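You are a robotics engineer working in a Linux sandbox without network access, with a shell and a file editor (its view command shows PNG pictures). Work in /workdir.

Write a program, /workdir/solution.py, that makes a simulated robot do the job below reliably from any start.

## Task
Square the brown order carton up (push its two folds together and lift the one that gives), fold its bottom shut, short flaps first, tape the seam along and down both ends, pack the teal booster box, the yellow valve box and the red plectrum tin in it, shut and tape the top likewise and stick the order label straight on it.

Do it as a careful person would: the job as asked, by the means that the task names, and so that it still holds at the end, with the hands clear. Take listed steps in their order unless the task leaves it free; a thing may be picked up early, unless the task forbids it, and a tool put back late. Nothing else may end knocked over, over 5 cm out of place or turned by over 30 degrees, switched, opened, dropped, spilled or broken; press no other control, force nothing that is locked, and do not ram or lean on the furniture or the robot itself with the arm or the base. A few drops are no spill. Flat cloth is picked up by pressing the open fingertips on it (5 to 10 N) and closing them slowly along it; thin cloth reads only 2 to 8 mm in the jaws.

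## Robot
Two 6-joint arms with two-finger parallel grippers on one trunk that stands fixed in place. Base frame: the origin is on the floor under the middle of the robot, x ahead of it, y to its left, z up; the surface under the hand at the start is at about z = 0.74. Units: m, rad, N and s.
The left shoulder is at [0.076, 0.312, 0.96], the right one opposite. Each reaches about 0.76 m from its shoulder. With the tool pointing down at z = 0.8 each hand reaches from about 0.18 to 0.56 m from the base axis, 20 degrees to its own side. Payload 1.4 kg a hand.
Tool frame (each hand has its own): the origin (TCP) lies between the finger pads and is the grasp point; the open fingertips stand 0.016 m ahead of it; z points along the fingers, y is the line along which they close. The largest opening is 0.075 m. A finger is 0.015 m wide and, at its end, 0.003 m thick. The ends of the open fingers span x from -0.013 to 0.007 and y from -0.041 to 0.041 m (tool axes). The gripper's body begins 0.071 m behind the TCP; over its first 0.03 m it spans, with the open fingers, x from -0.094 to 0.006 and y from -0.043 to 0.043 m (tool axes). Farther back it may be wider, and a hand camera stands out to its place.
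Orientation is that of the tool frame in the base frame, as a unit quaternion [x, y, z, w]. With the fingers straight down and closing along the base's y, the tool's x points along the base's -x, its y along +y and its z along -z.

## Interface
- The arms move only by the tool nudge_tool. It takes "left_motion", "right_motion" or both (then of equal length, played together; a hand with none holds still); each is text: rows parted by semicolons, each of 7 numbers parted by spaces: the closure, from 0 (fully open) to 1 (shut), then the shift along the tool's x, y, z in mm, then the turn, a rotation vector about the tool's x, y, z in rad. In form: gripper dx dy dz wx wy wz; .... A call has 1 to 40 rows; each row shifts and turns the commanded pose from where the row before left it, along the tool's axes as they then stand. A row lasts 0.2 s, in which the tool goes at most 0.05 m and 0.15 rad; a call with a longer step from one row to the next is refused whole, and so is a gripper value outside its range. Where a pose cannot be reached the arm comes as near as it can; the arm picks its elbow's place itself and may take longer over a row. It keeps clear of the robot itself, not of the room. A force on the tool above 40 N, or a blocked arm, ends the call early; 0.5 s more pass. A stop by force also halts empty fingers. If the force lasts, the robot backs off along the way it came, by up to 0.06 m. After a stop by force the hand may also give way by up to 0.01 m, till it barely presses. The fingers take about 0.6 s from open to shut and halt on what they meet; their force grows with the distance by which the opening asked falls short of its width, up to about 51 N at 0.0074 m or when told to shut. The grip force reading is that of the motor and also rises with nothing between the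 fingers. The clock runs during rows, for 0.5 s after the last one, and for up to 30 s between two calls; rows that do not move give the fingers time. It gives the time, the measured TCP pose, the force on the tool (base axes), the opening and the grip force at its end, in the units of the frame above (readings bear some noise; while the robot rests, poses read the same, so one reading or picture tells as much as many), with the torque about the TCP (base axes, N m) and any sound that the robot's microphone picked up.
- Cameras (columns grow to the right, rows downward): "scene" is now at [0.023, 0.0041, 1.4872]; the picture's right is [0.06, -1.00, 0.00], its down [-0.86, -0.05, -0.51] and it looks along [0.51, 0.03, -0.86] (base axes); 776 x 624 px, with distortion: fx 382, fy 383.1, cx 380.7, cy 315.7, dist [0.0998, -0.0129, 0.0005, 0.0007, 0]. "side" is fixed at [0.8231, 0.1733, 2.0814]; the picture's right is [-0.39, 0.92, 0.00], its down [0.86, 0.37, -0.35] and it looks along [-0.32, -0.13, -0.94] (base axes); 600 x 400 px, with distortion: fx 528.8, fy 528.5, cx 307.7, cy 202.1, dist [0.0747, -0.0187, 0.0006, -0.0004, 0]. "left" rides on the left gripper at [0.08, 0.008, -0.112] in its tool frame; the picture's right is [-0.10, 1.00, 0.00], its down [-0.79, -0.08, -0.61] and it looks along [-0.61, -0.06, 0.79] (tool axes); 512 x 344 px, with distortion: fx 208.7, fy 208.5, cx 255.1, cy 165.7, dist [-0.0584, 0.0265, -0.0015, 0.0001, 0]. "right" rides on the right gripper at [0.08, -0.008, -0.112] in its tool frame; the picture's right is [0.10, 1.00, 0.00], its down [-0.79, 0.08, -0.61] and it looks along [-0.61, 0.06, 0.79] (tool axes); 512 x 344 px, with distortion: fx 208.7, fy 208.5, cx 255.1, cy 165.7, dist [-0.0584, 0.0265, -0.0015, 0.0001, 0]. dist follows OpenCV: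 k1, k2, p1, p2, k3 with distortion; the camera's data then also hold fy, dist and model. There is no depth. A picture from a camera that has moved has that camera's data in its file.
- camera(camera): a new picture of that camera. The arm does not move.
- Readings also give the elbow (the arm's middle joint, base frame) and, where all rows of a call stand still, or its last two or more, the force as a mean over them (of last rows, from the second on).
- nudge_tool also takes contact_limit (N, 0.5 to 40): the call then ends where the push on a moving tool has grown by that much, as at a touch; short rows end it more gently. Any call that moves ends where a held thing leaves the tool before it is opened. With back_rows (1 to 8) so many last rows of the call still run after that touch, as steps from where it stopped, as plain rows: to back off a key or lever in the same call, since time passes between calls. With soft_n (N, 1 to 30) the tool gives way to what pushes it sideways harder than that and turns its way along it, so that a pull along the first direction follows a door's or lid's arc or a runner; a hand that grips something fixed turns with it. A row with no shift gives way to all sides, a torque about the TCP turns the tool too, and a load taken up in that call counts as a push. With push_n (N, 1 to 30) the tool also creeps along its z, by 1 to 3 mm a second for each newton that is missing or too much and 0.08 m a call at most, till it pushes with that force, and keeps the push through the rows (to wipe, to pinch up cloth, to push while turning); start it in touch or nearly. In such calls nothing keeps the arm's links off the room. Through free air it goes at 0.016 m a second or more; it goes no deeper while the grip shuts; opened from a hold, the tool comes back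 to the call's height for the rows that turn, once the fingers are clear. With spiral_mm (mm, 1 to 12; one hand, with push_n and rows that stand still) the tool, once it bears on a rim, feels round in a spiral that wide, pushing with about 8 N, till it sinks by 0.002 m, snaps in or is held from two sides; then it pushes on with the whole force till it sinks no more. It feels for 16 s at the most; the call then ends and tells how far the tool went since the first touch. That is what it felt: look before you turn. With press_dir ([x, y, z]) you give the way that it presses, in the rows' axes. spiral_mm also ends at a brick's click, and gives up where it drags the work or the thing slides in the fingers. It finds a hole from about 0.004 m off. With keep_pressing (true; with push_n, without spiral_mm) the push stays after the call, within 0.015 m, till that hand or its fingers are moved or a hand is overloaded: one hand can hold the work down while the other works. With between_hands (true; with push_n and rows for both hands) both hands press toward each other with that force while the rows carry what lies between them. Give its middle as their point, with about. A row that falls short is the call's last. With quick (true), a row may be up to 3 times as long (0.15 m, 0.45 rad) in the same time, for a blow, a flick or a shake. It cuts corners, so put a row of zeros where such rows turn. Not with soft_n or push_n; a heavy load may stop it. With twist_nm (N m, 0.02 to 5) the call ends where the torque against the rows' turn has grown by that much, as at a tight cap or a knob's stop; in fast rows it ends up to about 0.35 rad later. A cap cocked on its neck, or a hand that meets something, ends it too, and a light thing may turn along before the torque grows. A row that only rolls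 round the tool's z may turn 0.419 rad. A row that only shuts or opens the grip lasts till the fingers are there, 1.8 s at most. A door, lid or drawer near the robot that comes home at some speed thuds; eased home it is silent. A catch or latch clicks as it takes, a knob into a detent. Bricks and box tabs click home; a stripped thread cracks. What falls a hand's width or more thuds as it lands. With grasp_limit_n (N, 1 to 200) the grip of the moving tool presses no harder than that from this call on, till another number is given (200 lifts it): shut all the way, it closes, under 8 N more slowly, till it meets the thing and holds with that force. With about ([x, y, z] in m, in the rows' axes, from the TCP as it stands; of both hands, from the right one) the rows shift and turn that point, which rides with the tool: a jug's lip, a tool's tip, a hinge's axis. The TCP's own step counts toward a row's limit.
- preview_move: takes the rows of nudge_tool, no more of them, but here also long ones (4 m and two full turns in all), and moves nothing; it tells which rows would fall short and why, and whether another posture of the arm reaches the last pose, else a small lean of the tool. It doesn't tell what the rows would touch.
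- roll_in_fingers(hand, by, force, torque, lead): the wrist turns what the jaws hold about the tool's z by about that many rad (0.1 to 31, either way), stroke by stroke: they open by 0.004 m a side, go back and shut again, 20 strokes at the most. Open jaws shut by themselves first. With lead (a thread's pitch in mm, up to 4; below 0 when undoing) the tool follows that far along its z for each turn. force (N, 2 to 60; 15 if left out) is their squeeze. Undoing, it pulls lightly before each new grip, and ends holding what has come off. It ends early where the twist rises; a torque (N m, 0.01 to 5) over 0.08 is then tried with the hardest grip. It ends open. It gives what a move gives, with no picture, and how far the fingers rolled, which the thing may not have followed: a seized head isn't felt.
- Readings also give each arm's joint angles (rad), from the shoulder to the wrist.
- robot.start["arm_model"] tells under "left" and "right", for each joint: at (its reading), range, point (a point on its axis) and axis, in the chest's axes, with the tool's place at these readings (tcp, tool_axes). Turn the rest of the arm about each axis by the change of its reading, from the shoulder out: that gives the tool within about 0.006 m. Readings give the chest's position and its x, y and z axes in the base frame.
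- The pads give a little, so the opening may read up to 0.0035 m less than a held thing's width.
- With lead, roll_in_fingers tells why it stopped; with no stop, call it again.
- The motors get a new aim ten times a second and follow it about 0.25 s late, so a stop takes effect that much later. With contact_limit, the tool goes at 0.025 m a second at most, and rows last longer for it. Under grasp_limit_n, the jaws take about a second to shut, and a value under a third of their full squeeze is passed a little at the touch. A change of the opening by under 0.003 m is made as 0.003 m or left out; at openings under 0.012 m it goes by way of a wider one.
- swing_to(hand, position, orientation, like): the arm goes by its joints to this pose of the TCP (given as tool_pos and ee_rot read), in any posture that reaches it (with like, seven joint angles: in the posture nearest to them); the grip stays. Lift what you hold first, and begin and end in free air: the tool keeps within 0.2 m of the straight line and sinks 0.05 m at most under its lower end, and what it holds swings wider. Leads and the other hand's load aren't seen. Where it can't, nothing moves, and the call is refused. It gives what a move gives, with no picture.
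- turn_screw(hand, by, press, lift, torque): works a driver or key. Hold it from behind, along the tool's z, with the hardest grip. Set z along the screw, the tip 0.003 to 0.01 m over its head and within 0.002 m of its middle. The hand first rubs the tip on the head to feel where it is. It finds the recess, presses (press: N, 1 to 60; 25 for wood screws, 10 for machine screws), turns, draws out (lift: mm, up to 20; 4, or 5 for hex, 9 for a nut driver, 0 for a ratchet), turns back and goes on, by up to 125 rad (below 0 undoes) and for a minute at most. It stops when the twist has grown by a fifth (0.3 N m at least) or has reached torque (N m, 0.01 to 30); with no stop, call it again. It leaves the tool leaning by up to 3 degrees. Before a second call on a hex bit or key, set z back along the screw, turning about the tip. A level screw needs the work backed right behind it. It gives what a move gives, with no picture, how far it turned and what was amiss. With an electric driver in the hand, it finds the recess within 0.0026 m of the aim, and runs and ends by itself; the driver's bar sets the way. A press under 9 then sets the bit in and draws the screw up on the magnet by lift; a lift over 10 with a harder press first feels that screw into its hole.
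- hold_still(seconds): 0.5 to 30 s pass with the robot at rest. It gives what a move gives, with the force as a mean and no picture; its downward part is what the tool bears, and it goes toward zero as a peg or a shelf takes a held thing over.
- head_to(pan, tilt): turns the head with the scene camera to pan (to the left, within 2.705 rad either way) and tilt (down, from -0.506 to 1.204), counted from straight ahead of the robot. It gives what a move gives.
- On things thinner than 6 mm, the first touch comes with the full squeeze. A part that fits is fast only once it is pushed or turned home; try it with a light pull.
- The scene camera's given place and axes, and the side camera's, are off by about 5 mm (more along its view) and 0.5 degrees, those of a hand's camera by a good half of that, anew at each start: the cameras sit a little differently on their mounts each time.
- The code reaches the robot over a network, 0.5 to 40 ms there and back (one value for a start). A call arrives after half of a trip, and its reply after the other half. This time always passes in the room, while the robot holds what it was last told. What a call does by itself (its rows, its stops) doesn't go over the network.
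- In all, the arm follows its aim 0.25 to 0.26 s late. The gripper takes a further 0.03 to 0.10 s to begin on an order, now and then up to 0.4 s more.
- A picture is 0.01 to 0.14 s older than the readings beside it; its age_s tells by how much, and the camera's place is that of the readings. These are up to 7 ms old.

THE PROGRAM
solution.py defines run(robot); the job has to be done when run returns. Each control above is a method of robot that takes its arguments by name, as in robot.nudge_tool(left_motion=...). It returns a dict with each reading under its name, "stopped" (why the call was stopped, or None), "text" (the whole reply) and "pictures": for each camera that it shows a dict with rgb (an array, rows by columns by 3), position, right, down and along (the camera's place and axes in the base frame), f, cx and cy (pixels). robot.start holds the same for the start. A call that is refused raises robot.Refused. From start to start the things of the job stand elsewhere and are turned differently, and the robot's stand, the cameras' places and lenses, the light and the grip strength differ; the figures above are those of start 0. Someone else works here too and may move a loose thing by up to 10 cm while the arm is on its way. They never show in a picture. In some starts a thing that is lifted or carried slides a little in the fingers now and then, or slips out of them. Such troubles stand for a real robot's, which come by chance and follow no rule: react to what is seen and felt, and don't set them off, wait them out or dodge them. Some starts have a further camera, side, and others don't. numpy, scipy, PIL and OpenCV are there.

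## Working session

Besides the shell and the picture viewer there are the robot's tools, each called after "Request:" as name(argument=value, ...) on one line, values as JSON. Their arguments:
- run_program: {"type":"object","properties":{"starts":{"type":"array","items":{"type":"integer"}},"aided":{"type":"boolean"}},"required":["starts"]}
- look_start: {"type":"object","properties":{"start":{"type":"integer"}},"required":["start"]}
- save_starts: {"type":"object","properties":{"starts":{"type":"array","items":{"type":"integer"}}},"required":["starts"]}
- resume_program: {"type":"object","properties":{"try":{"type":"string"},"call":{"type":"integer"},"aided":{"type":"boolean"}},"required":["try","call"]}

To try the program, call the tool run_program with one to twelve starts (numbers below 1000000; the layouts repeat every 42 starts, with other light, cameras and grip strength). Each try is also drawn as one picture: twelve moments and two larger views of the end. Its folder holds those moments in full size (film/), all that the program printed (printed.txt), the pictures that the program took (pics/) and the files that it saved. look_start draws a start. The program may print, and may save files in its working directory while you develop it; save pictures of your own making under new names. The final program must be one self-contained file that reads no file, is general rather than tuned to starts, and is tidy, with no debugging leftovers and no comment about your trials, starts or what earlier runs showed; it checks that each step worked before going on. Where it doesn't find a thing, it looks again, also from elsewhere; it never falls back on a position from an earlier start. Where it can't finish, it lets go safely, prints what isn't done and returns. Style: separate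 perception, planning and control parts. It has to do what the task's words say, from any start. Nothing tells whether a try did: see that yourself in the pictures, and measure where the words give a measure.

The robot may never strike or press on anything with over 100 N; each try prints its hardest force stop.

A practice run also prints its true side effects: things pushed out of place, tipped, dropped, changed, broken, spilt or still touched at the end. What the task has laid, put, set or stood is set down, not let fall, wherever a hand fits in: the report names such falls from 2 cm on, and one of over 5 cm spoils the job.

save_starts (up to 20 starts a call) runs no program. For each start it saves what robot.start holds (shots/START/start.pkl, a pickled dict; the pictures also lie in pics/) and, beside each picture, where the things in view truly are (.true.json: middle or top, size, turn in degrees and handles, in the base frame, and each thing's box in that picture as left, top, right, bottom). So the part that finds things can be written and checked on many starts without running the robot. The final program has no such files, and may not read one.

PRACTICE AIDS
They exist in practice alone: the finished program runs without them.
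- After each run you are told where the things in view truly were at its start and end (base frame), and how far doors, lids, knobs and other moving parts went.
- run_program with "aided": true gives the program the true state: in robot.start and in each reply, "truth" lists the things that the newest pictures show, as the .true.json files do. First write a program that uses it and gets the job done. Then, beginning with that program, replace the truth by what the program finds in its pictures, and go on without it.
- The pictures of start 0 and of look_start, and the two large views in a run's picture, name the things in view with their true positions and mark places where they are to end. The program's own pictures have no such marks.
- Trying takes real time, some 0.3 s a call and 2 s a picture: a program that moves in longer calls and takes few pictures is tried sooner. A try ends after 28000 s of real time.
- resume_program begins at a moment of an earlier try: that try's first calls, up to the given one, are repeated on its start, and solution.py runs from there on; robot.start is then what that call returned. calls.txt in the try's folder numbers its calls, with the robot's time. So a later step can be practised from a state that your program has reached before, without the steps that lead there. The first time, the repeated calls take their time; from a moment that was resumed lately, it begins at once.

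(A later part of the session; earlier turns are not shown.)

```bash
cd /workdir && cat dev/moves.py
```

```text
# ======================================================================================
# Planning: how the hands are held
# ======================================================================================
def resting(hand):
    """Drawn back to the side, out of the head camera's view of the table."""
    out = heading(-40 * side(hand))
    return pose(shoulder(hand) + 0.22 * out + 0.06 * Z, pointing(out, 70))


SIGHTING = np.array([[0.2, 0.4, 1.7, 0.9, 1.3, 0.2], [0.3, 0.7, 1.7, 0.4, 0.6, 1.4], [0.6, 0.1, 2.4, -0.1, 1.7, 1.6],     # joint angles in
                     [0.9, 0.6, 1.1, 1.2, 1.8, 1.2], [1.0, 0.7, 1.6, 1.0, 2.5, -0.1], [0.5, 0.3, 1.8, 0.9, 1.2, -1.3]])   # which a hand sees the table


def leaning(towards, lean):
    """The tool pointing down with its tip swung this way, along which the jaws close."""
    return axes(sin(lean) * towards - cos(lean) * Z, x=np.cross(towards, Z))


def direction(C, local):
    return C[:3, :3] @ np.asarray(local, float)


class Drag:
    """Slides the carton over the table under two fingertips."""

    def __init__(self, start, end, spots, pull, press):
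        self.start, self.end, self.spots, self.pull, self.press = start, end, spots, pull, press
        line = unit(direction(blend(start, end, 0.5), (spots['right'] - spots['left']) * (1, 1, 0)))
        self.R = {h: eased(h, [at(start, p), at(end, p) + 0.04 * Z, at(start, p) + 0.04 * Z], leaning(line, -20 * side(h)))
                  for h, p in spots.items()}

    def goals(self, done, press=0.0, pull=0.0, up=0.0):
        before, now, after = (blend(self.start, self.end, done + d) for d in (-0.01, 0, 0.01))
        ways = {h: at(after, p) - at(before, p) for h, p in self.spots.items()}
        longest = max(map(np.linalg.norm, ways.values()))
        return {h: touch(at(now, p) + up * Z, self.R[h], pull * ways[h] / longest - press * Z) for h, p in self.spots.items()}

    def cost(self):
        ends = [{h: goal.T for h, goal in self.goals(done, up=0.04).items()} for done in (0, 1)]
        return sum(lack(*(leeway(*item) for item in end.items()), wanted=0.07) + lack(gap_between_arms(**end), wanted=0.05) for end in ends)


def drag_blank(start, end):
    return Drag(start, end, {'left': np.array([-0.05, 0, 0.0105]), 'right': np.array([0.19, 0, 0.0135])}, 1.8, 5)


def drag_shut_carton(start, end):
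    """By two corners of its top."""
    return min((Drag(start, end, {h: np.array([0.06 * way * side(h) - 0.01, -0.05 * side(h), UPRIGHT + BOARD / 2]) for h in HANDS}, 2.5, 7)
                for way in (1, -1)), key=Drag.cost)


class Squaring:
    """Raises the flat carton to a tube: the left tip stands against the left fold, the right hand takes the other.
    The carton only gives if the line of the push runs through both creases, so each fold is met by a fingertip's edge."""
    START = ((2, 8), (8, 13))                                       # degrees, N
    RAISE = ((50, 12), (65, 10), (80, 8))
    FLAT = 18                                                       # degrees, up to which it counts as flat
    AWAY = 0.03                                                     # from the right fold, where the hand comes down
    STOP = NAIL - 0.003 * Y

    def __init__(self, C, force):
        self.C, self.along = C, C[:3, 0]
        self.give = ((8, force), (16, force - 3), (25, 15), (35, 13))
        self.left = eased('left', [self.left_fold() + up * Z for up in (0, 0.025)], leaning(self.along, 27))

    @staticmethod
    def opening(angle):
        return float(np.interp(angle, (35, 80), (JAWS, 0.05)))

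    def pad(self, angle):
        return NAIL - self.opening(angle) / 2 * Y - np.interp(angle, (16, 50), (0, 0.004)) * Z

    def right(self, angle):
        lean = np.interp(angle, (2, 12, 35, 65), (20, 15, 16, 30))
        return eased('right', [self.corner(a) + 0.03 * Z for a in (0, angle)], leaning(self.along, -lean))

    def left_fold(self):
        return at(self.C, (-LENGTH / 2, 0, 0))

    def corner(self, angle):
        return at(self.C, (LENGTH / 2 + WIDTH * cos(angle), 0, BOARD + WIDTH * sin(angle)))

    def stop(self, push=0.0, press=0.0, back=0.0, up=0.0):
        return touch(self.left_fold() - back * self.along + up * Z, self.left, push * self.along - press * Z, self.STOP)

    def beside(self, angle, back, up, press=0.0):
        return touch(self.corner(angle) + back * self.along + up * Z, self.right(angle), -press * Z, self.pad(angle))

    def push(self, angle, force, rise):
        line = unit(self.corner(angle) - self.left_fold() - BOARD * Z)
        return {'left': self.stop(force * line @ self.along, 4),
                'right': touch(self.corner(angle) + rise * Z, self.right(angle), -force * line, self.pad(angle))}

    def straddle(self, angle, press=0.0, torque=0.4):
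        """The right hand astride the upper right corner, one tip on the top and one on the wall."""
        up, over = cos(angle) * self.along + sin(angle) * Z, cos(angle) * Z - sin(angle) * self.along
        pitch, outer = max(55, angle / 2), NAIL - self.opening(angle) / 2 * Y
        below = self.opening(angle) * cos(pitch) / sin(angle)
        place = self.corner(angle) - below * up - BOARD * over
        R = eased('right', place, leaning(self.along, pitch - 90), outer, margin=0.15)
        return Goal(pose(place - R @ outer, R), torque / (WIDTH - below / 2) * over - press * Z)


def standing_up(tube, end, done, lift, bend=25):
    """The right hand's pose while it tips the tube onto its far end, holding the upper flap at the near end."""
    floor = blend(tube, end, done)
    R = floor[:3, :3] @ turn(X, -90 * done)
    middle = floor[:3, 3] + (np.abs(R[2]) @ (END, HEIGHT / 2 + FLAP, FLANK) + lift) * Z
    hinge, flap = np.array([0.01, -HEIGHT / 2, FLANK - BOARD / 2]), -turn(X, 15 * done - 25)[:, 1]
    grip = pose(hinge + 0.05 * flap, turn(X, 15 * done - bend) @ axes(cos(58) * Y - sin(58) * X, y=-Z))
    return pose(middle, R) @ grip


ENDS = {'left': -X, 'right': X}
FLANKS = {'left': Y, 'right': -Y}


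def on_flap(C, level, out, angle, along, off=0.0):
    """A place on the outer face of the flap on this side, folded in by this angle, and that face's normal."""
    hinge = at(C, out * (END - BOARD / 2, FLANK - BOARD / 2, 0) + level * Z)
    out = direction(C, out)
    normal = sin(angle) * Z + cos(angle) * out
    return hinge + along * (cos(angle) * Z - sin(angle) * out) + (BOARD / 2 + off) * normal, normal


class ShortFlaps:
    """Both are pushed at once, slanting down, so that the table keeps the carton from sliding or shearing. If only one
    gives, that one braces the carton, and its hand can stand against the wall while the other flap is started."""

    def __init__(self, C, level):
        self.C, self.level = C, level

    def _press(self, hand, angle, force, off, along=None, steepness=50):
        along = along or np.interp(angle, (75, 125), (0.055, 0.045))
        place, normal = on_flap(self.C, self.level, ENDS[hand], angle, along, off)
        R = pointing(-direction(self.C, ENDS[hand]), np.interp(angle, (0, 100, 140), (steepness, 62, 72)))
        return touch(place, eased(hand, place, R, margin=0.15), -force * normal)

    def one(self, hand, angle, force=0.0, off=0.0):
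        other = other_hand(hand)
        return {hand: self._press(hand, angle, force, off, None, 36), other: self._press(other, 0, force * cos(angle), off, -0.017, 36)}

    def both(self, angle, force=0.0, off=0.0):
        return {h: self._press(h, angle, force, off) for h in HANDS}

    def clear(self):
        return {h: goal.shifted(0.05 * Z) for h, goal in self.both(0, off=0.04).items()}


class LongFlap:
    """One hand folds the long flap on its side, the other stands against the opposite side, just above its hinge if
    the flap there is still upright. Each pushes along the line from its wrist to its tip, in which the arm is stiffest.
    The packed boxes keep the near short flap from being creased deeply, so it springs up and would jam a long flap.
    Then the other hand holds it down: astride the opposite long flap while that is upright, else through that flap."""
    PUSHES = ((8, 5.5), (18, 6.5), (30, 7), (42, 7.5), (55, 8), (70, 8.5), (82, 9), (90, 11))     # degrees, N

    def __init__(self, C, level, hand, other_angle):
        self.C, self.level, self.hand, self.other = C, level, hand, other_hand(hand)
        self.stop = 0.015 if other_angle < 25 else -0.017
        self.astride, self.through = level == UPRIGHT and other_angle < 25, level == UPRIGHT and other_angle >= 25
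        self.openings = {hand: 0, self.other: 0.04 * self.astride}
        self.play = dict.fromkeys(HANDS, 0.0)

    @property
    def inward(self):
        return {h: -direction(self.C, out) for h, out in FLANKS.items()}

    def _straddle(self, force, off, up=0.0):
        inward, along = self.inward[self.other], self.C[:3, 0]
        place = at(self.C, (FLANK + min(off, 0.016) - self.play[self.other]) * FLANKS[self.other] + (-0.052, 0, self.level - 0.006 + up))
        R = axes(sin(13) * along + sin(4) * inward - Z, x=-along)
        return touch(place, eased(self.other, place, R, axis=R[:, 1]), force * inward - 1.5 * Z * (not up), NAIL - side(self.other) * 0.02 * Y)

    def _press(self, hand, angle, along, force, off, brace=0.0):
        if self.astride and hand == self.other:
            return self._straddle(force, off)
        place = on_flap(self.C, self.level, FLANKS[hand], angle, along, off)[0] + self.play[hand] * self.inward[hand]
        place -= 0.025 * self.astride * self.C[:3, 0]
        normal, facing = (on_flap(self.C, self.level, FLANKS[hand], a, 0)[1] for a in (0.92 * angle, np.clip(angle - 10, 15, 65)))
        R = axes(sin(13) * self.C[:3, 0] - cos(13) * facing, x=-self.C[:3, 0])
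        return touch(place, eased(hand, place, R, margin=0.15, axis=R[:, 1]), brace * self.inward[hand] - force * normal)

    def clear(self):
        goals = {h: self._press(h, 0, 0.08, 0, 0.055) for h in HANDS}
        return {**goals, self.other: self._straddle(0, 0.016, 0.115)} if self.astride else goals

    def walls(self, force=0.0, off=0.0):
        return {h: self._press(h, 0, -0.02, force, off) for h in HANDS}

    def goals(self, angle, force=0.0, off=0.0, shift=0.0, other_angle=90):
        flap = self._press(self.hand, angle, np.interp(angle, (0, 30, 90), (0.054, 0.058, 0.052)), force, off)
        brace = force * cos(0.92 * angle)
        other = (self._press(self.other, other_angle, 0.045, 9 * (not off), off, 0.6 * brace) if self.through
                 else self._press(self.other, 0, self.stop, brace, off))
        return {self.hand: flap.shifted(shift * self.inward[self.hand]), self.other: other}

    def way_in(self):
        return [self.walls(off=0.014), *[self.goals(0, off=0.014, other_angle=a) for a in (0, 35, 70)[:1 + 2 * self.through]], self.goals(0, 1)]

    def way_out(self, angle, shift):
        return [self.goals(a, off=off, shift=shift, other_angle=b) for a, off, b in ((0.72 * angle, 0.005, 65), (0.39 * angle, 0.03, 35))]


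def plan_turning(C, target, level):
    """The hand that carries the carton by one of its long flaps, and its way: all of it, or as much as a hand can reach."""
    def way(part, out, ahead, pitch):
        back = 0.025 * ahead * (pitch < 40)                          # keeps the hand's camera clear of the corner
        return [pose(on_flap(T, level, out, 0, 0.052, -BOARD / 2)[0] - back * T[:3, 0], pointing(ahead * T[:3, 0], pitch))
                for T in (blend(C, target, done) for done in np.linspace(0, part, 8))]

    def margin(option):
        hand, poses = option
        return min(0.1, *(leeway(hand, T) for T in [*poses, shifted(poses[0], 0.07 * Z), shifted(poses[-1], 0.07 * Z)]))

    for part in (1, 0.6, 0.3):
        best = max(((hand, way(part, out, ahead, pitch)) for ahead in (1, -1)
                    for pitch in ((45, 35, 60, 75) if level == BOTTOM_UP else (60, 45, 35, 75))
                    for hand in HANDS for out in (-Y, Y)), key=margin)
        if margin(best) > 0:
            return best
    raise Failed('the carton is out of reach')


class Lane:
    """The tape's way over the carton: s runs along the seam towards the robot, z up from the carton's top."""
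    WALL, TOP = END + ROLLER_RADIUS, ROLLER_RADIUS                   # of the roller's middle
    FLEX = 0.0011                                                    # m / N that the roller yields unread

    def __init__(self, C, level):
        self.travel, self.across = -C[:3, 0], -C[:3, 1]
        self.top, self.tail, self.grip = at(C, (level + BOARD / 2) * Z), TAILS[level], TAPING
        self.ahead = self.higher = 0.0                               # of the reading, from the roller itself
        self.drift = self.sag = 0.0                                  # of the arm, from where it is sent

    def place(self, s, z, aside=0.0):
        return self.top + s * self.travel + aside * self.across + z * Z

    def gun(self, s, z, lean, forward=0.0, up=0.0, aside=0.0):
        """The roller at this place, the gun standing on it and leaning towards the robot."""
        R = axes(self.across, x=-sin(lean) * self.travel - cos(lean) * Z)
        place = self.place(s + self.ahead, z + self.higher + self.sag * (z < -0.025), aside - self.drift)
        return Goal(pose(place - R @ ROLLER, R) @ self.grip, forward * self.travel + up * Z, at(inv(self.grip), ROLLER))

    def roller(self, tool):
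        """Its s, its z, and how far it is to the side."""
        place = at(tool @ inv(self.grip), ROLLER) - self.top
        return place @ self.travel - self.ahead, place[2] - self.higher, place @ self.across

    def over_both_flaps(self, z, press=0.0, aside=0.0):
        return touch(self.place(0.05, z, aside), pointing(-self.travel, 60), -press * Z)

    def beside_the_tape(self, z, press=0.0):
        R = eased('left', self.place(0, 0, -0.062), pointing(turn(Z, 40) @ self.across, 48), axis=Z)
        return touch(self.place(0, z, -0.062), R, -press * Z)


class Flip:
    """Turns the carton end over end: it is lifted between two fingertips beside its centre of gravity, swings round,
    and is drawn down over its lowest edge. The right hand rolls along, so that the friction at its tip helps.
    A stage tells how far the tips are towards the robot, their height, and that roll."""
    WHOLE = ((-0.032, 0.083, 0), (-0.005, 0.13, 25), (0.01, 0.16, 60), (-0.005, 0.198, 90), (-0.03, 0.198, 115),
             (-0.03, 0.172, 115), (0.0, 0.168, 115), (0.02, 0.153, 115), (0.04, 0.132, 115), (0.058, 0.105, 115))
    HALF = ((0.003, 0.108, 0), (0.02, 0.135, 25), (0.02, 0.165, 60), (-0.03, 0.165, 90),
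            (-0.03, 0.14, 90), (-0.01, 0.12, 90), (0.01, 0.098, 90))

    def __init__(self, C, quarters):
        self.C = C
        self.stages = np.array(self.HALF) * (quarters, 1, max(quarters, 0)) if quarters else np.array(self.WHOLE)
        self.middle = np.array([0.03 * quarters, 0.12, 0])
        self.inward = {h: -direction(C, out) for h, out in FLANKS.items()}
        self.play = dict.fromkeys(HANDS, 0.0)
        self.corner = {h: NAIL + np.clip(0.05 * self._axes(h, *self.stages[0])[:, 0] @ self.inward[h], -0.007, 0.007) * X for h in HANDS}

    def _axes(self, hand, s, z, roll):
        down, inward = 5 + roll if hand == 'right' else 22, self.inward[hand]
        R = axes(cos(14) * inward - sin(14) * Z, x=-cos(down) * self.C[:3, 0] - sin(down) * Z)
        return eased(hand, [self.place(hand, s, z, off) for off in (0, 0.02)], R, margin=0.15, axis=Z)

    def place(self, hand, s, z, off):
        return at(self.C, (FLANK + off - self.play[hand]) * FLANKS[hand] + (-s, 0, z))

    def clasp(self, s, z, roll, force=0.0, off=0.0):
        """A hand that stands at a slant meets the wall with the corner of its tip."""
        return {h: touch(self.place(h, s, z, off), self._axes(h, s, z, roll), force * (0.1 * Z + self.inward[h]), self.corner[h])
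                for h in HANDS}

    def walls(self, force=0.0, off=0.0):
        return self.clasp(*self.middle, force, off)

    def clear(self, s):
        places = {h: self.place(h, s, 0.2, 0.05) for h in HANDS}
        return {h: touch(p, eased(h, p, self._axes(h, s, 0.2, 0), margin=0.15, axis=Z)) for h, p in places.items()}


def tilted(along, tilt, lean):
    """The tool pointing down with its x along this line, its tip swung that way by tilt and to the left by lean."""
    return turn(along, lean) @ pointing(along, 90 - tilt)


def gap_to_carton(balls, C, height):
    """From a hand whose balls have their middles at these places."""
    return (outside(np.abs(at(inv(C), balls) - height / 2 * Z) - (END, FLANK, height / 2)) - HAND_BALLS[:, 3]).min(axis=-1)


def moving_cost(room, C, spot):
    gaps = [room.gap(blend(C, spot, f), (-END, -FLANK), (END, FLANK)) for f in (0.5, 1)]
    front, (distance, angle) = at(spot, corners((-END, -FLANK, 0), (END, FLANK, 0)))[:, 0].min(), apart(C, spot)
    return lack(*gaps, front + 0.04 - room.edge, wanted=0.02) + 0.6 * (distance > 0) + (distance / 0.12) ** 2 + (angle / 60) ** 2


class Packing:
    """The left hand takes an item across its width and sets it on the carton's floor. The hand is nearly as long as
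    the carton, so an item that goes to an end is held off its middle. A manner tells which way along the item the
    hand faces as it picks, its tilt and its lean."""
    PLACES = {'teal booster box': (-0.031, 1, 0),                    # where along the carton, in which row, the least tilt
              'yellow valve box': (-0.044, -1, 0),
              'red plectrum tin': (0.065, -1, 25)}

    def __init__(self, name, item, C, manner=(1, 0, 0)):
        self.item, self.C, self.manner, self.size = item, C, manner, ITEMS[name]
        self.place, self.row, least = self.PLACES[name]
        self.tilt = next((deg for deg in range(least, 45, 2) if leeway('left', self._tool(1, 1, 0.05, deg)) > 0.06), 45)
        self.off_middle = min(self._station(self.tilt) - self.place, self.size[0] / 2 - 0.009)
        self.shortfall = self._station(self.tilt) - self.off_middle - self.place

    @staticmethod
    def _station(tilt):
        """How far ahead the hand has to be for its camera to clear the near flap."""
        return 0.042 if tilt >= 25 else 0.08 * cos(tilt) + 0.112 * sin(tilt) - 0.083

    def picking(self, way, tilt, lean):
        along, height = way * self.item[:3, 0], self.size[2] / 2 + 0.016 - min(0.022, self.size[2] - 0.005)
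        return pose(self.item[:3, 3] + self.off_middle * along + height * Z, tilted(along, tilt, lean))

    @property
    def pick(self):
        return self.picking(*self.manner)

    @property
    def held(self):
        way, tilt, _ = self.manner
        return inv(self.picking(way, tilt, 0)) @ pose(self.item[:3, 3], axes(Z, x=way * self.item[:3, 0]))

    def _tool(self, ahead, aside, z, tilt):
        s = self._station(tilt) - (1 - ahead) * np.interp(tilt, (0, 10, 25), (-0.005, 0, 0.01))
        lateral = aside * self.row * (WIDTH / 2 - self.size[1] / 2 - 0.016)
        return pose(at(self.C, (s, lateral, z)), tilted(self.C[:3, 0], tilt, 12 * aside * self.row))

    def _holding(self, ahead, aside, z):
        """With the item's lowest corner at this height."""
        for tilt in range(self.tilt, 60):
            T = self._tool(ahead, aside, z, self.tilt)
            T = pose(T[:3, 3], self._tool(ahead, aside, z, tilt)[:3, :3])
            T = shifted(T, (T[2, 3] - at(T @ self.held, corners(-self.size / 2, self.size / 2))[:, 2].min()) * Z)
            if leeway('left', T) > 0.05:
                break
        return T

    def way_in(self):
        return [self._holding(*stage) for stage in ((0, 0, UPRIGHT + FLAP + 0.025), (0, 0, 0.14), (0, 0.3, 0.09), (1, 1, 0.06), (1, 1, FLOOR))]

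    def raised(self, height):
        """Above the tray."""
        place = self.pick[:3, 3] * (1, 1, 0) + height * Z
        return pose(place, eased('left', place, self.pick[:3, :3], ZERO))


def plan_packing(room, name, item, C, movable=True):
    """How to take the item, and where the carton has to stand to be out of that hand's way and within its reach."""
    manners = np.array(list(itertools.product((1, -1), range(-21, 46, 3), range(-21, 22, 3))))
    picks = list(itertools.starmap(Packing(name, item, C).picking, manners))
    balls = np.array([balls_of(T) for T in picks])
    margins = np.array([min(leeway('left', shifted(T, up * Z)) for up in (0, 0.06)) for T in picks])
    awkward = 5 * lack(margins, wanted=0.1) + lack(room.gap_to_hand(balls), wanted=0.01) + abs(manners[:, 2]) / 10
    spots = [flat_pose(x, y, deg) for x in np.arange(0.34, 0.49, 0.02) for y in np.arange(-0.13, 0.08, 0.01) for deg in range(-50, 1, 10)]
    best, least = None, np.inf
    for price, spot in sorted(((moving_cost(room, C, spot), spot) for spot in [C] + spots * movable), key=lambda pair: pair[0]):
        if price >= least:
            break
        plan = Packing(name, item, spot)
        costs = (price + awkward + ((plan.tilt - Packing.PLACES[name][2]) / 8) ** 2 + (plan.shortfall / 0.008) ** 2
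                 + ((manners[:, 1] - plan.tilt) / 12) ** 2 + 3 * lack(gap_to_carton(balls, spot, UPRIGHT + FLAP)))
        if costs.min() < least:
            best, least, plan.manner = plan, costs.min(), tuple(manners[costs.argmin()])
    say('packing', best.C[:2, 3], yaw_of(best.C), best.tilt, best.manner, least)
    return best


class Labelling:
    """The right hand pinches the end of the label that stands out from its feeder, peels it upward and lays it on the
    carton far end first. The left hand presses it on."""
    BITE, FREE = 0.01, 0.102                                         # of the label in the jaws, and ahead of them
    PEEL = ((0.002, 0.015, 30), (0.008, 0.035, 40), (0.018, 0.06, 45), (0.03, 0.09, 45), (0.03, 0.13, 35))
    MIDDLE = np.array([0.0, -0.028, UPRIGHT + BOARD / 2])

    def __init__(self, label, C, roll=1, swivel=0):
        self.label, self.C, self.roll, self.swivel = label, C, roll, swivel

    def _grip(self, frame, place, pitch):
        R = turn(Y, pitch - 27) @ turn(Z, self.swivel) @ axes(cos(27) * X - sin(27) * Z, x=self.roll * Y)
        return touch(at(frame, place), frame[:3, :3] @ R).T

    def pinch(self, ahead=0.0, up=0.0, pitch=27):
        return self._grip(self.label, (self.BITE - LABEL[0] / 2 + ahead, 0, up), pitch)

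    def way_to_pinch(self):
        T = self.pinch()
        return [shifted(T, up * Z - back * T[:3, 2]) for back, up in ((0.05, 0.07), (0.04, 0), (0, 0))]

    def peeling(self):
        """The hand tilts with the label, as far as its reach allows."""
        options = ([self.pinch(ahead, up, deg) for deg in range(pitch, 21, -4)] for ahead, up, pitch in self.PEEL)
        return [next((T for T in poses if leeway('right', T) > 0.15), poses[-1]) for poses in options]

    def lay(self, slope, up=0.0, back=0.0):
        far_end = self.MIDDLE + LABEL[0] / 2 * X
        return self._grip(self.C, far_end + self.FREE * (sin(slope) * Z - cos(slope) * X) + (-back, 0, up), 30)

    def way_out(self):
        return [self.lay(4, 0.012, 0.04), shifted(self.lay(4, 0.07, 0.04), -0.07 * Y)]

    def press(self, along, force=0.0, up=0.0):
        R = eased('left', at(self.C, self.MIDDLE + [[-0.05, 0, 0], [0.05, 0, 0.05]]), pointing(direction(self.C, heading(-70)), 38), axis=Z)
        return touch(at(self.C, self.MIDDLE + (along, 0, up)), R, -force * Z)

    def cost(self):
        way = self.way_to_pinch()
        margin = min(leeway('right', T) for T in way + [self.pinch(0.03, 0.09), self.lay(42, 0.02), self.lay(4, back=0.04)])
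        gap = min(gap_to_carton(balls_of(T), self.C, UPRIGHT + BOARD) for T in way)
        between_arms = gap_between_arms(self.press(0.01).T, self.way_out()[0])
        return 3 * (lack(margin, wanted=0.15) + lack(gap) + 2 * lack(between_arms, wanted=0.06)) + (self.swivel / 15) ** 2


def plan_labelling(room, label, C):
    """How to take the label, and where the carton has to stand to be out of that hand's way and within its reach."""
    spots = [flat_pose(x, y, deg) for x in np.arange(0.34, 0.55, 0.02) for y in np.arange(-0.12, 0.17, 0.02) for deg in range(-40, 31, 10)]
    best, least = None, np.inf
    for price, spot in sorted(((moving_cost(room, C, spot), spot) for spot in [C] + spots), key=lambda pair: pair[0]):
        if price >= least:
            break
        for roll, swivel in itertools.product((1, -1), (0, -12, 12, -24, 24)):
            plan = Labelling(label, spot, roll, swivel)
            total = price + plan.cost() if price + (swivel / 15) ** 2 < least else np.inf
            if total < least:
                best, least = plan, total
    return best
```

```bash
cd /workdir && cat dev/core.py
```

```text
import collections
import contextlib
import functools
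import itertools
import re

import cv2
import numpy as np
from scipy.spatial.distance import cdist
from scipy.spatial.transform import Rotation


class Failed(Exception):
    """A step did not work."""


def check(condition, trouble):
    if not condition:
        raise Failed(trouble)


# ======================================================================================
# Geometry
# ======================================================================================
X, Y, Z = np.eye(3)
ZERO = np.zeros(3)
HANDS = ('left', 'right')
TABLE = 0.74


def sin(deg):
    return np.sin(np.radians(deg))


def cos(deg):
    return np.cos(np.radians(deg))


def unit(v):
    return np.asarray(v, float) / np.linalg.norm(v)


def heading(deg):
    return np.array([cos(deg), sin(deg), 0.0])


def bearing(v):
    return float(np.degrees(np.arctan2(v[1], v[0])))


def wrap(deg, period=360):
    return (deg + period / 2) % period - period / 2


def turn(axis, deg):
    return Rotation.from_rotvec(unit(axis) * np.radians(deg)).as_matrix()


def rotvec(R):
    return Rotation.from_matrix(R).as_rotvec()


def axes(z, x=None, y=None):
    """The rotation with this z axis whose x (or y) axis lies nearest to the given one."""
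    z = unit(z)
    x = np.cross(y, z) if x is None else np.asarray(x, float)
    x = unit(x - z * (x @ z))
    return np.column_stack([x, np.cross(z, x), z])


def pose(p, R=np.eye(3)):
    T = np.eye(4)
    T[:3, :3], T[:3, 3] = R, p
    return T


def flat_pose(x, y, deg, z=TABLE):
    return pose([x, y, z], turn(Z, deg))


def yaw_of(T):
    return bearing(T[:3, 0])


def inv(T):
    return pose(-T[:3, :3].T @ T[:3, 3], T[:3, :3].T)


def at(T, p):
    return np.asarray(p, float) @ T[:3, :3].T + T[:3, 3]


def shifted(T, d):
    return pose(T[:3, 3] + d, T[:3, :3])


def blend(A, B, f):
    spin = Rotation.from_rotvec(f * rotvec(A[:3, :3].T @ B[:3, :3])).as_matrix()
    return pose(A[:3, 3] + f * (B[:3, 3] - A[:3, 3]), A[:3, :3] @ spin)


def apart(A, B):
    """Distance and angle (degrees) between two poses."""
    return np.linalg.norm(A[:3, 3] - B[:3, 3]), np.degrees(np.linalg.norm(rotvec(A[:3, :3].T @ B[:3, :3])))


def near(A, B, distance, angle):
    return bool(np.all(np.array(apart(A, B)) < (distance, angle)))


def corners(low, high):
    return np.array([[x, y, z] for x in (low[0], high[0]) for y in (low[1], high[1]) for z in (low[2], high[2])])


def outside(beyond):
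    """The distance from a box, given how far a point lies beyond each of its faces. Below zero inside it."""
    return np.linalg.norm(np.maximum(beyond, 0), axis=-1) + np.minimum(beyond.max(axis=-1), 0)


def gap_to_line(point, start, end):
    part = np.clip((point - start) @ (end - start) / ((end - start) @ (end - start)), 0, 1)
    return np.linalg.norm(point - start - part * (end - start))


def steps_between(A, B, step, spin):
    distance, angle = apart(A, B)
    return max(1, int(np.ceil(max(distance / step, np.radians(angle) / spin))))


# ======================================================================================
# The robot's arms
# ======================================================================================
LOW = np.array([-2.583, -1.536, 0.40, -1.536, 0.035, -2.059])
HIGH = np.array([3.019, 2.059, 3.054, 1.536, 3.107, 2.059])
UPPER_ARM, FOREARM, ELBOW_CRANK = 0.264, 0.25224, 0.24018
STIFFNESS = np.array([80.0, 80.0, 80.0, 10.0, 10.0, 10.0])         # N m / rad
JOINT_LAG = np.array([0.0055, 0.015, 0.0145, 0.015, 0.0145, 0.012])  # rad lost to friction
JOINT_SAG = np.array([0.0, 0.002, 0.003, 0.0, 0.0, 0.0])
JOINT_DOUBT = np.array([0.6, 1.2, 1.2, 0.15, 0.15, 0.12])           # N m of friction
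ARM_RADIUS = 0.06
POST_ANGLE = 1.69                                                  # of the first joint, beyond which an arm nears the head's post
JAWS = 0.075
PINCHED = 0.001                                                    # the jaws read more than this on card
NO_LOAD = (0.0, ZERO)
NAIL = np.array([-0.003, 0.0, 0.016])                              # middle of the fingertips, tool frame
HAND_BALLS = np.array([[x, y, -0.085, 0.026] for x in (-0.07, -0.02) for y in (-0.022, 0.022)]       # middle, radius
                      + [[-0.028, 0, -0.04, 0.026], [-0.008, 0, -0.005, 0.012], [-0.044, 0, -0.125, 0.033],
                         [-0.044, 0, -0.166, 0.04], [0.08, 0, -0.112, 0.02], [0.035, 0, -0.125, 0.012]])


def side(hand):
    return 1 if hand == 'right' else -1


def other_hand(hand):
    return HANDS[hand == 'left']


def shoulder(hand):
    return np.array([0.06, -0.3 * side(hand), 0.9601])


def solve(hand, T, offsets=0.0):
    """Joint angles for a tool pose, less these offsets, and by how much they stay within the limits."""
    s, x, z = side(hand), T[:3, 0], T[:3, 2]
    rel = T[:3, 3] - 0.1663 * z - 0.044 * x - shoulder(hand)
    azimuth = np.arctan2(rel[1], rel[0])
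    out, across = heading(np.degrees(azimuth)), heading(np.degrees(azimuth) + 90)
    yaw, pitch = np.arcsin(np.clip(z @ across, -1, 1)), np.arctan2(-z[2], z @ out)
    x0 = np.cross(across, out * np.cos(pitch) - Z * np.sin(pitch))
    roll = np.arctan2(x @ np.cross(z, x0), x @ x0)
    r, up = np.hypot(rel[0], rel[1]) - 0.02 - 0.074 * np.cos(pitch), rel[2] + 0.074 * np.sin(pitch)
    a, b, span = UPPER_ARM, FOREARM, np.hypot(r, up)
    d = np.clip(span, 0.02, a + b - 1e-6)
    q2 = np.arctan2(r, up) - np.arccos(np.clip((a * a + d * d - b * b) / (2 * a * d), -1, 1))
    q3 = np.pi - np.arccos(np.clip((a * a + b * b - d * d) / (2 * a * b), -1, 1)) + ELBOW_CRANK
    q = np.array([s * azimuth, q2, q3, pitch - q2 - q3 + np.pi / 2, np.pi / 2 - s * yaw, s * roll]) - offsets
    return q, min((q - LOW).min(), (HIGH - q).min(), (a + b - span - 0.005) * 8)


def chain(hand, q):
    """The tool pose, a point on each joint's axis, and those axes."""
    s = side(hand)
    out, across = heading(np.degrees(s * q[0])), heading(np.degrees(s * q[0]) + 90)

    def pitched(angle):
        return out * np.cos(angle) - Z * np.sin(angle)

    base = shoulder(hand)
    second = base + 0.02 * out
    elbow = second + UPPER_ARM * pitched(q[1] - np.pi / 2)
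    fourth = elbow + FOREARM * pitched(q[1] + q[2] - np.pi / 2 - ELBOW_CRANK)
    d = pitched(q[1] + q[2] + q[3] - np.pi / 2)
    wrist, yaw = fourth + 0.074 * d, -s * (q[4] - np.pi / 2)
    z, x0 = d * np.cos(yaw) + across * np.sin(yaw), np.cross(across, d)
    x = x0 * np.cos(s * q[5]) + np.cross(z, x0) * np.sin(s * q[5])
    tool = pose(wrist + 0.1663 * z + 0.044 * x, np.column_stack([x, np.cross(z, x), z]))
    return tool, np.array([base, second, elbow, fourth, wrist, wrist]), np.array([s * Z, across, across, across, s * x0, s * z])


def forward(hand, q):
    return chain(hand, q)[0]


def jacobian(hand, q, point=ZERO):
    """Of a point given in the tool frame."""
    tool, points, joint_axes = chain(hand, q)
    return np.vstack([np.cross(joint_axes, at(tool, point) - points).T, joint_axes.T])


def nearest_posture(hand, T):
    """The joint angles for a pose. Beyond their limits the tool tilts, so that the fingertips still get to their place."""
    q, margin = solve(hand, T)
    low, high = LOW + 0.04, HIGH - 0.04
    for _ in range(4 * (margin < 0.04)):
        q = np.clip(q, low, high)
        J, error = jacobian(hand, q, NAIL)[:3] * (1, 1, 1, 1, 1, 0), at(T, NAIL) - at(forward(hand, q), NAIL)
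        J = J * np.where(error @ J > 0, q < high, q > low)
        q = q + np.clip(J.T @ np.linalg.solve(J @ J.T + 3e-4 * np.eye(3), error), -0.15, 0.15)
    return np.clip(q, low, high)


class Misreading:
    """How an arm's readings are off: by an angle in each joint, and by a shift. In the arm's usual posture the two
    nearly cancel at the TCP. The numbers are the six angles in degrees, and what is left there."""
    USUAL = np.array([0.0, 0.45, 1.8, 0.9, 1.57, 0.0])
    DOUBT = (0.7, 0.5, 0.7, 2.5, 1.8, 2.5, 0.005, 0.004, 0.004)

    def __init__(self, hand, numbers=np.zeros(9)):
        self.hand, self.angles = hand, np.radians(numbers[:6])
        self.shift = numbers[6:9] - jacobian(hand, self.USUAL)[:3] @ self.angles

    def _bent(self, T, angles):
        q = solve(self.hand, T)[0]
        return forward(self.hand, q + angles) @ inv(forward(self.hand, q)) @ T

    def true(self, reading):
        return shifted(self._bent(reading, self.angles), self.shift)

    def reading(self, T):
        return self._bent(shifted(T, -self.shift), -self.angles)


MISREADING = {hand: Misreading(hand) for hand in HANDS}             # measured anew in each run


def leeway(hand, T):
    """By how much the joints, as they are read, stay within their limits at a true pose."""
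    return solve(hand, shifted(T, -MISREADING[hand].shift), MISREADING[hand].angles)[1]


def balls_of(T):
    """The middles of the balls that make up a hand."""
    return at(T, HAND_BALLS[:, :3])


def gap_between_arms(left, right):
    """With the tools at these poses. The hands themselves may be close."""
    def arm(hand, T):
        joints = chain(hand, nearest_posture(hand, T))[1]
        return np.linspace(joints[1:4], joints[2:5], 8).reshape(-1, 3)

    a, b = arm('left', left), arm('right', right)
    return min(cdist(a, np.vstack([b, balls_of(right)])).min(), cdist(balls_of(left), b).min()) - 1.5 * ARM_RADIUS


def pointing(towards, pitch):
    """The tool pointing this way over the table and so many degrees downward, with its camera underneath."""
    return axes(cos(pitch) * towards - sin(pitch) * Z, x=-sin(pitch) * towards - cos(pitch) * Z)


def reach(hand, places, R, point=NAIL):
    """The least margin to the joint limits with a point of the tool at these places."""
    return min(leeway(hand, pose(p - R @ point, R)) for p in np.atleast_2d(places))


def eased(hand, places, R, point=NAIL, margin=0.08, axis=None):
    """The orientation, turned as little as the arm needs to reach all these places: forward or back, or about an axis."""
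    if axis is None:
        axis = np.cross(np.mean(np.atleast_2d(places), axis=0) - shoulder(hand), Z)
    options = [turn(axis, deg) @ R for deg in sorted(range(-46, 47, 2), key=abs)]
    for option in options:
        if reach(hand, places, option, point) >= margin:
            return option
    return max(options, key=lambda option: reach(hand, places, option, point))


class Goal:
    """A tool pose, with the force that the tool is to put on its work at a point of the tool."""

    def __init__(self, T, force=ZERO, point=NAIL, torque=ZERO):
        self.T = T
        self.wrench = np.concatenate([force, np.cross(T[:3, :3] @ point, force) + torque])

    @classmethod
    def of(cls, goal):
        return goal if isinstance(goal, cls) else cls(goal)

    def towards(self, other, f):
        wrench = self.wrench + f * (other.wrench - self.wrench)
        return Goal(blend(self.T, other.T, f), wrench[:3], ZERO, wrench[3:])

    def shifted(self, d):
        return Goal(shifted(self.T, d), self.wrench[:3], ZERO, self.wrench[3:])


def touch(place, R, force=ZERO, point=NAIL):
    """The goal that brings a point of the tool to a place."""
    return Goal(pose(place - R @ point, R), force, point)


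class Arms:
    """Drives both arms. The joints are springs with friction, so the command leads each goal by the deflection that its
    force, the load in the hand and the friction will cause. Goals are true poses; aims are as the robot reads them."""

    def __init__(self, robot):
        self.robot, self.state = robot, robot.start
        MISREADING.update({h: Misreading(h) for h in HANDS})
        self.aim, self.goal, self.slack, self.trim = {}, {}, {}, {}
        self.opening = {h: JAWS for h in HANDS}
        self.load = dict.fromkeys(HANDS, NO_LOAD)
        self.sounds, self.crossed, self.unsure = [], False, set()
        for hand in HANDS:
            self._take_over(hand)

    def _take_over(self, hand):
        self.aim[hand], self.goal[hand] = self.reading(hand), Goal(self.pose(hand))
        self.slack[hand], self.trim[hand] = np.zeros(6), np.zeros(6)

    def correct(self, hand, misreading):
        MISREADING[hand] = misreading
        self.goal[hand] = Goal(self.pose(hand))

    def reading(self, hand):
        return pose(self.state[hand + '_tool_pos'], Rotation.from_quat(self.state[hand + '_ee_rot']).as_matrix())

    def joints(self, hand):
        return solve(hand, self.reading(hand))[0]

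    def pose(self, hand):
        return MISREADING[hand].true(self.reading(hand))

    def _posture(self, hand, goal):
        return nearest_posture(hand, MISREADING[hand].reading(goal.T))

    def tip(self, hand, point=NAIL):
        return at(self.pose(hand), point)

    def width(self, hand):
        return self.state[hand + '_width']

    def _lead(self, hand, q, wrench):
        """The command that holds the joints at these angles."""
        weight, centre = self.load[hand]
        torque = jacobian(hand, q).T @ wrench + jacobian(hand, q, centre)[2] * weight
        q = q + torque / STIFFNESS + JOINT_LAG * self.slack[hand] - JOINT_SAG + self.trim[hand]
        return forward(hand, np.clip(q, LOW + 0.02, HIGH - 0.02))

    def _command(self, hand, goal):
        q, before = self._posture(hand, goal), self._posture(hand, self.goal[hand])
        self.goal[hand] = goal
        self.slack[hand] = np.clip(self.slack[hand] + (q - before) / 0.004, -1, 1)
        return self._lead(hand, q, goal.wrench)

    def _rows(self, ways):
        def row(hand, D):
            return ' '.join('%.5f' % v for v in (1 - self.opening[hand] / JAWS, *D[:3, 3] * 1000, *rotvec(D[:3, :3])))

        return {h + '_motion': ';'.join(row(h, inv(A) @ B) for A, B in zip(way, way[1:41])) for h, way in ways.items()}

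    def _halt_where_short(self, ways):
        """The robot would silently change a command that it cannot follow, so a hand stops just before such a row."""
        halted = set()
        for _ in ways:
            text = self.robot.preview_move(**self._rows(ways))['text']
            found = re.findall(r'(left|right) hand would fall short: row (\d+)', text)
            self.crossed |= 'the other arm' in text
            short = [(int(row), hand) for hand, row in found if hand in ways and hand not in halted]
            if not short:
                break
            row, hand = min(short)
            ways[hand][row:] = [ways[hand][row - 1]] * len(ways[hand][row:])
            halted.add(hand)
        return bool(halted)

    def _play(self, paths, **options):
        """Sends goals, one a row. False if some were out of reach."""
        ways, halted, self.crossed = {h: [self.aim[h]] for h in paths}, False, False
        for goals in zip(*paths.values()):
            aims = {h: self._command(h, g) for h, g in zip(paths, goals)}
            n = max(steps_between(way[-1], aims[h], 0.048, 0.145) for h, way in ways.items())
            for h, way in ways.items():
                way += [blend(way[-1], aims[h], (i + 1) / n) for i in range(n)]
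        while any(len(way) > 1 for way in ways.values()):
            halted |= self._halt_where_short(ways)
            self.state = self.robot.nudge_tool(**self._rows(ways), **options)
            self.sounds += re.findall(r'rip|snap|thud', ''.join(re.findall(r'heard:.*', self.state['text'])))
            if self.state['stopped']:
                for h in HANDS:
                    self._take_over(h)
                raise Failed(self.state['stopped'])
            ways = {h: way[min(40, len(way) - 1):] for h, way in ways.items()}
            self.aim.update({h: way[0] for h, way in ways.items()})
        return not halted

    def move(self, step=0.03, spin=0.12, rest=0, **ways):
        """Straight lines through each hand's goals; both hands reach their n-th goal together."""
        given = {h: ways.pop(h) for h in HANDS if h in ways}
        given = {h: [Goal.of(g) for g in (w if isinstance(w, list) else [w])] for h, w in given.items()}
        paths = {h: [self.goal[h]] for h in given}
        for k in range(max(map(len, given.values()))):
            legs = {h: (paths[h][-1], w[min(k, len(w) - 1)]) for h, w in given.items()}
            n = max(max(steps_between(a.T, b.T, step, spin), int(np.ceil(np.linalg.norm((a.wrench - b.wrench)[:3]) / 3)))
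                    for a, b in legs.values())
            for h, (a, b) in legs.items():
                paths[h] += [a.towards(b, (i + 1) / n) for i in range(n)]
        return self._play({h: p[1:] + p[-1:] * rest for h, p in paths.items()}, **ways)

    def both(self, stages, **options):
        return self.move(**{h: [stage[h] for stage in stages] for h in HANDS}, **options)

    def _by_joints(self, step, goals):
        ends = {h: (nearest_posture(h, self.goal[h].T), nearest_posture(h, g.T)) for h, g in goals.items()}
        n = 1 + int(max(np.abs(b - a).max() for a, b in ends.values()) / 0.09)
        ways = {h: [forward(h, a + (b - a) * i / n) for i in range(1, n)] + [goals[h]] for h, (a, b) in ends.items()}
        return self.move(step=step, spin=0.14, rest=1, **ways)

    def swing(self, step=0.045, **goals):
        """Through free air, joint by joint. A hand that is held up draws aside and tries again."""
        goals = {h: Goal.of(g) for h, g in goals.items()}
        for last in (False, True):
            if self._by_joints(step, goals):
                return True
            late = [h for h, g in goals.items() if not near(self.pose(h), g.T, 0.025, 10)]
            if last or not late:
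                break
            self.goal.update({h: Goal(self.pose(h)) for h in late})
            self.shift(**{h: (0, -0.08 * side(h) * self.crossed, 0.06) for h in late})
        for hand in late * (not self.crossed):
            self._swing_by_robot(hand, goals[hand].T)
        return all(near(self.pose(h), g.T, 0.025, 10) for h, g in goals.items())

    def _swing_by_robot(self, hand, T):
        """Lets the robot find the way where it would not follow the rows."""
        end = MISREADING[hand].reading(T)
        try:
            self.state = self.robot.swing_to(hand=hand, position=list(end[:3, 3]),
                                             orientation=list(Rotation.from_matrix(end[:3, :3]).as_quat()))
        except self.robot.Refused:
            return
        self._take_over(hand)
        self.unsure.add(hand)
        if not self.state['stopped']:
            self.find_aim(hand)
            self.move(rest=1, **{hand: T})

    def find_aim(self, hand):
        """In free air the command can be told from where the joints stand."""
        self.aim[hand] = self._lead(hand, self.joints(hand), np.zeros(6))

    def shift(self, step=0.03, **offsets):
        """Moves on from the last goals, without their forces."""
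        return self.move(step=step, **{h: shifted(self.goal[h].T, d) for h, d in offsets.items()})

    def jaws(self, rest=1, grasp_limit_n=None, **openings):
        self.opening.update(openings)
        options = {'grasp_limit_n': grasp_limit_n} if grasp_limit_n else {}
        return self._play({h: [self.goal[h]] * rest for h in openings}, **options)

    def wait(self, seconds):
        self.state = self.robot.hold_still(seconds=seconds)

    def insist(self, hand, gain=0.8, most=(0.06, 0.06, 0.06, 0.2, 0.2, 0.1)):
        """Adds what the joints still lack to the commands that follow."""
        lack = self._posture(hand, self.goal[hand]) - self.joints(hand)
        self.trim[hand] = np.clip(self.trim[hand] + gain * lack, -np.array(most), most)

    def strive(self, within=0.004, rounds=3, step=0.012, **goals):
        """Goes to the goals against something that yields, pushing harder for as long as a tip falls short."""
        self.move(step=step, rest=1, **goals)
        for _ in range(rounds):
            short = max(np.linalg.norm(self.miss(h)) for h in goals)
            for hand in goals:
                self.insist(hand)
            if short < within:
                return True
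            self.move(rest=1, **goals)
        return False

    def relax(self):
        self.trim = {h: np.zeros(6) for h in HANDS}

    def miss(self, hand, point=NAIL):
        """Where the point is, from where it should be."""
        return self.tip(hand, point) - at(self.goal[hand].T, point)

    def force(self, hand, point=NAIL):
        """What the hand puts on its work at that point, judged by how far the joints lag."""
        q = self.joints(hand)
        weight, centre = self.load[hand]
        lag = solve(hand, self.aim[hand])[0] - q - 0.7 * JOINT_LAG * self.slack[hand] + JOINT_SAG
        torque = STIFFNESS * lag - jacobian(hand, q, centre)[2] * weight
        return np.linalg.lstsq(jacobian(hand, q, point)[:3].T / JOINT_DOUBT[:, None], torque / JOINT_DOUBT, rcond=None)[0]
```

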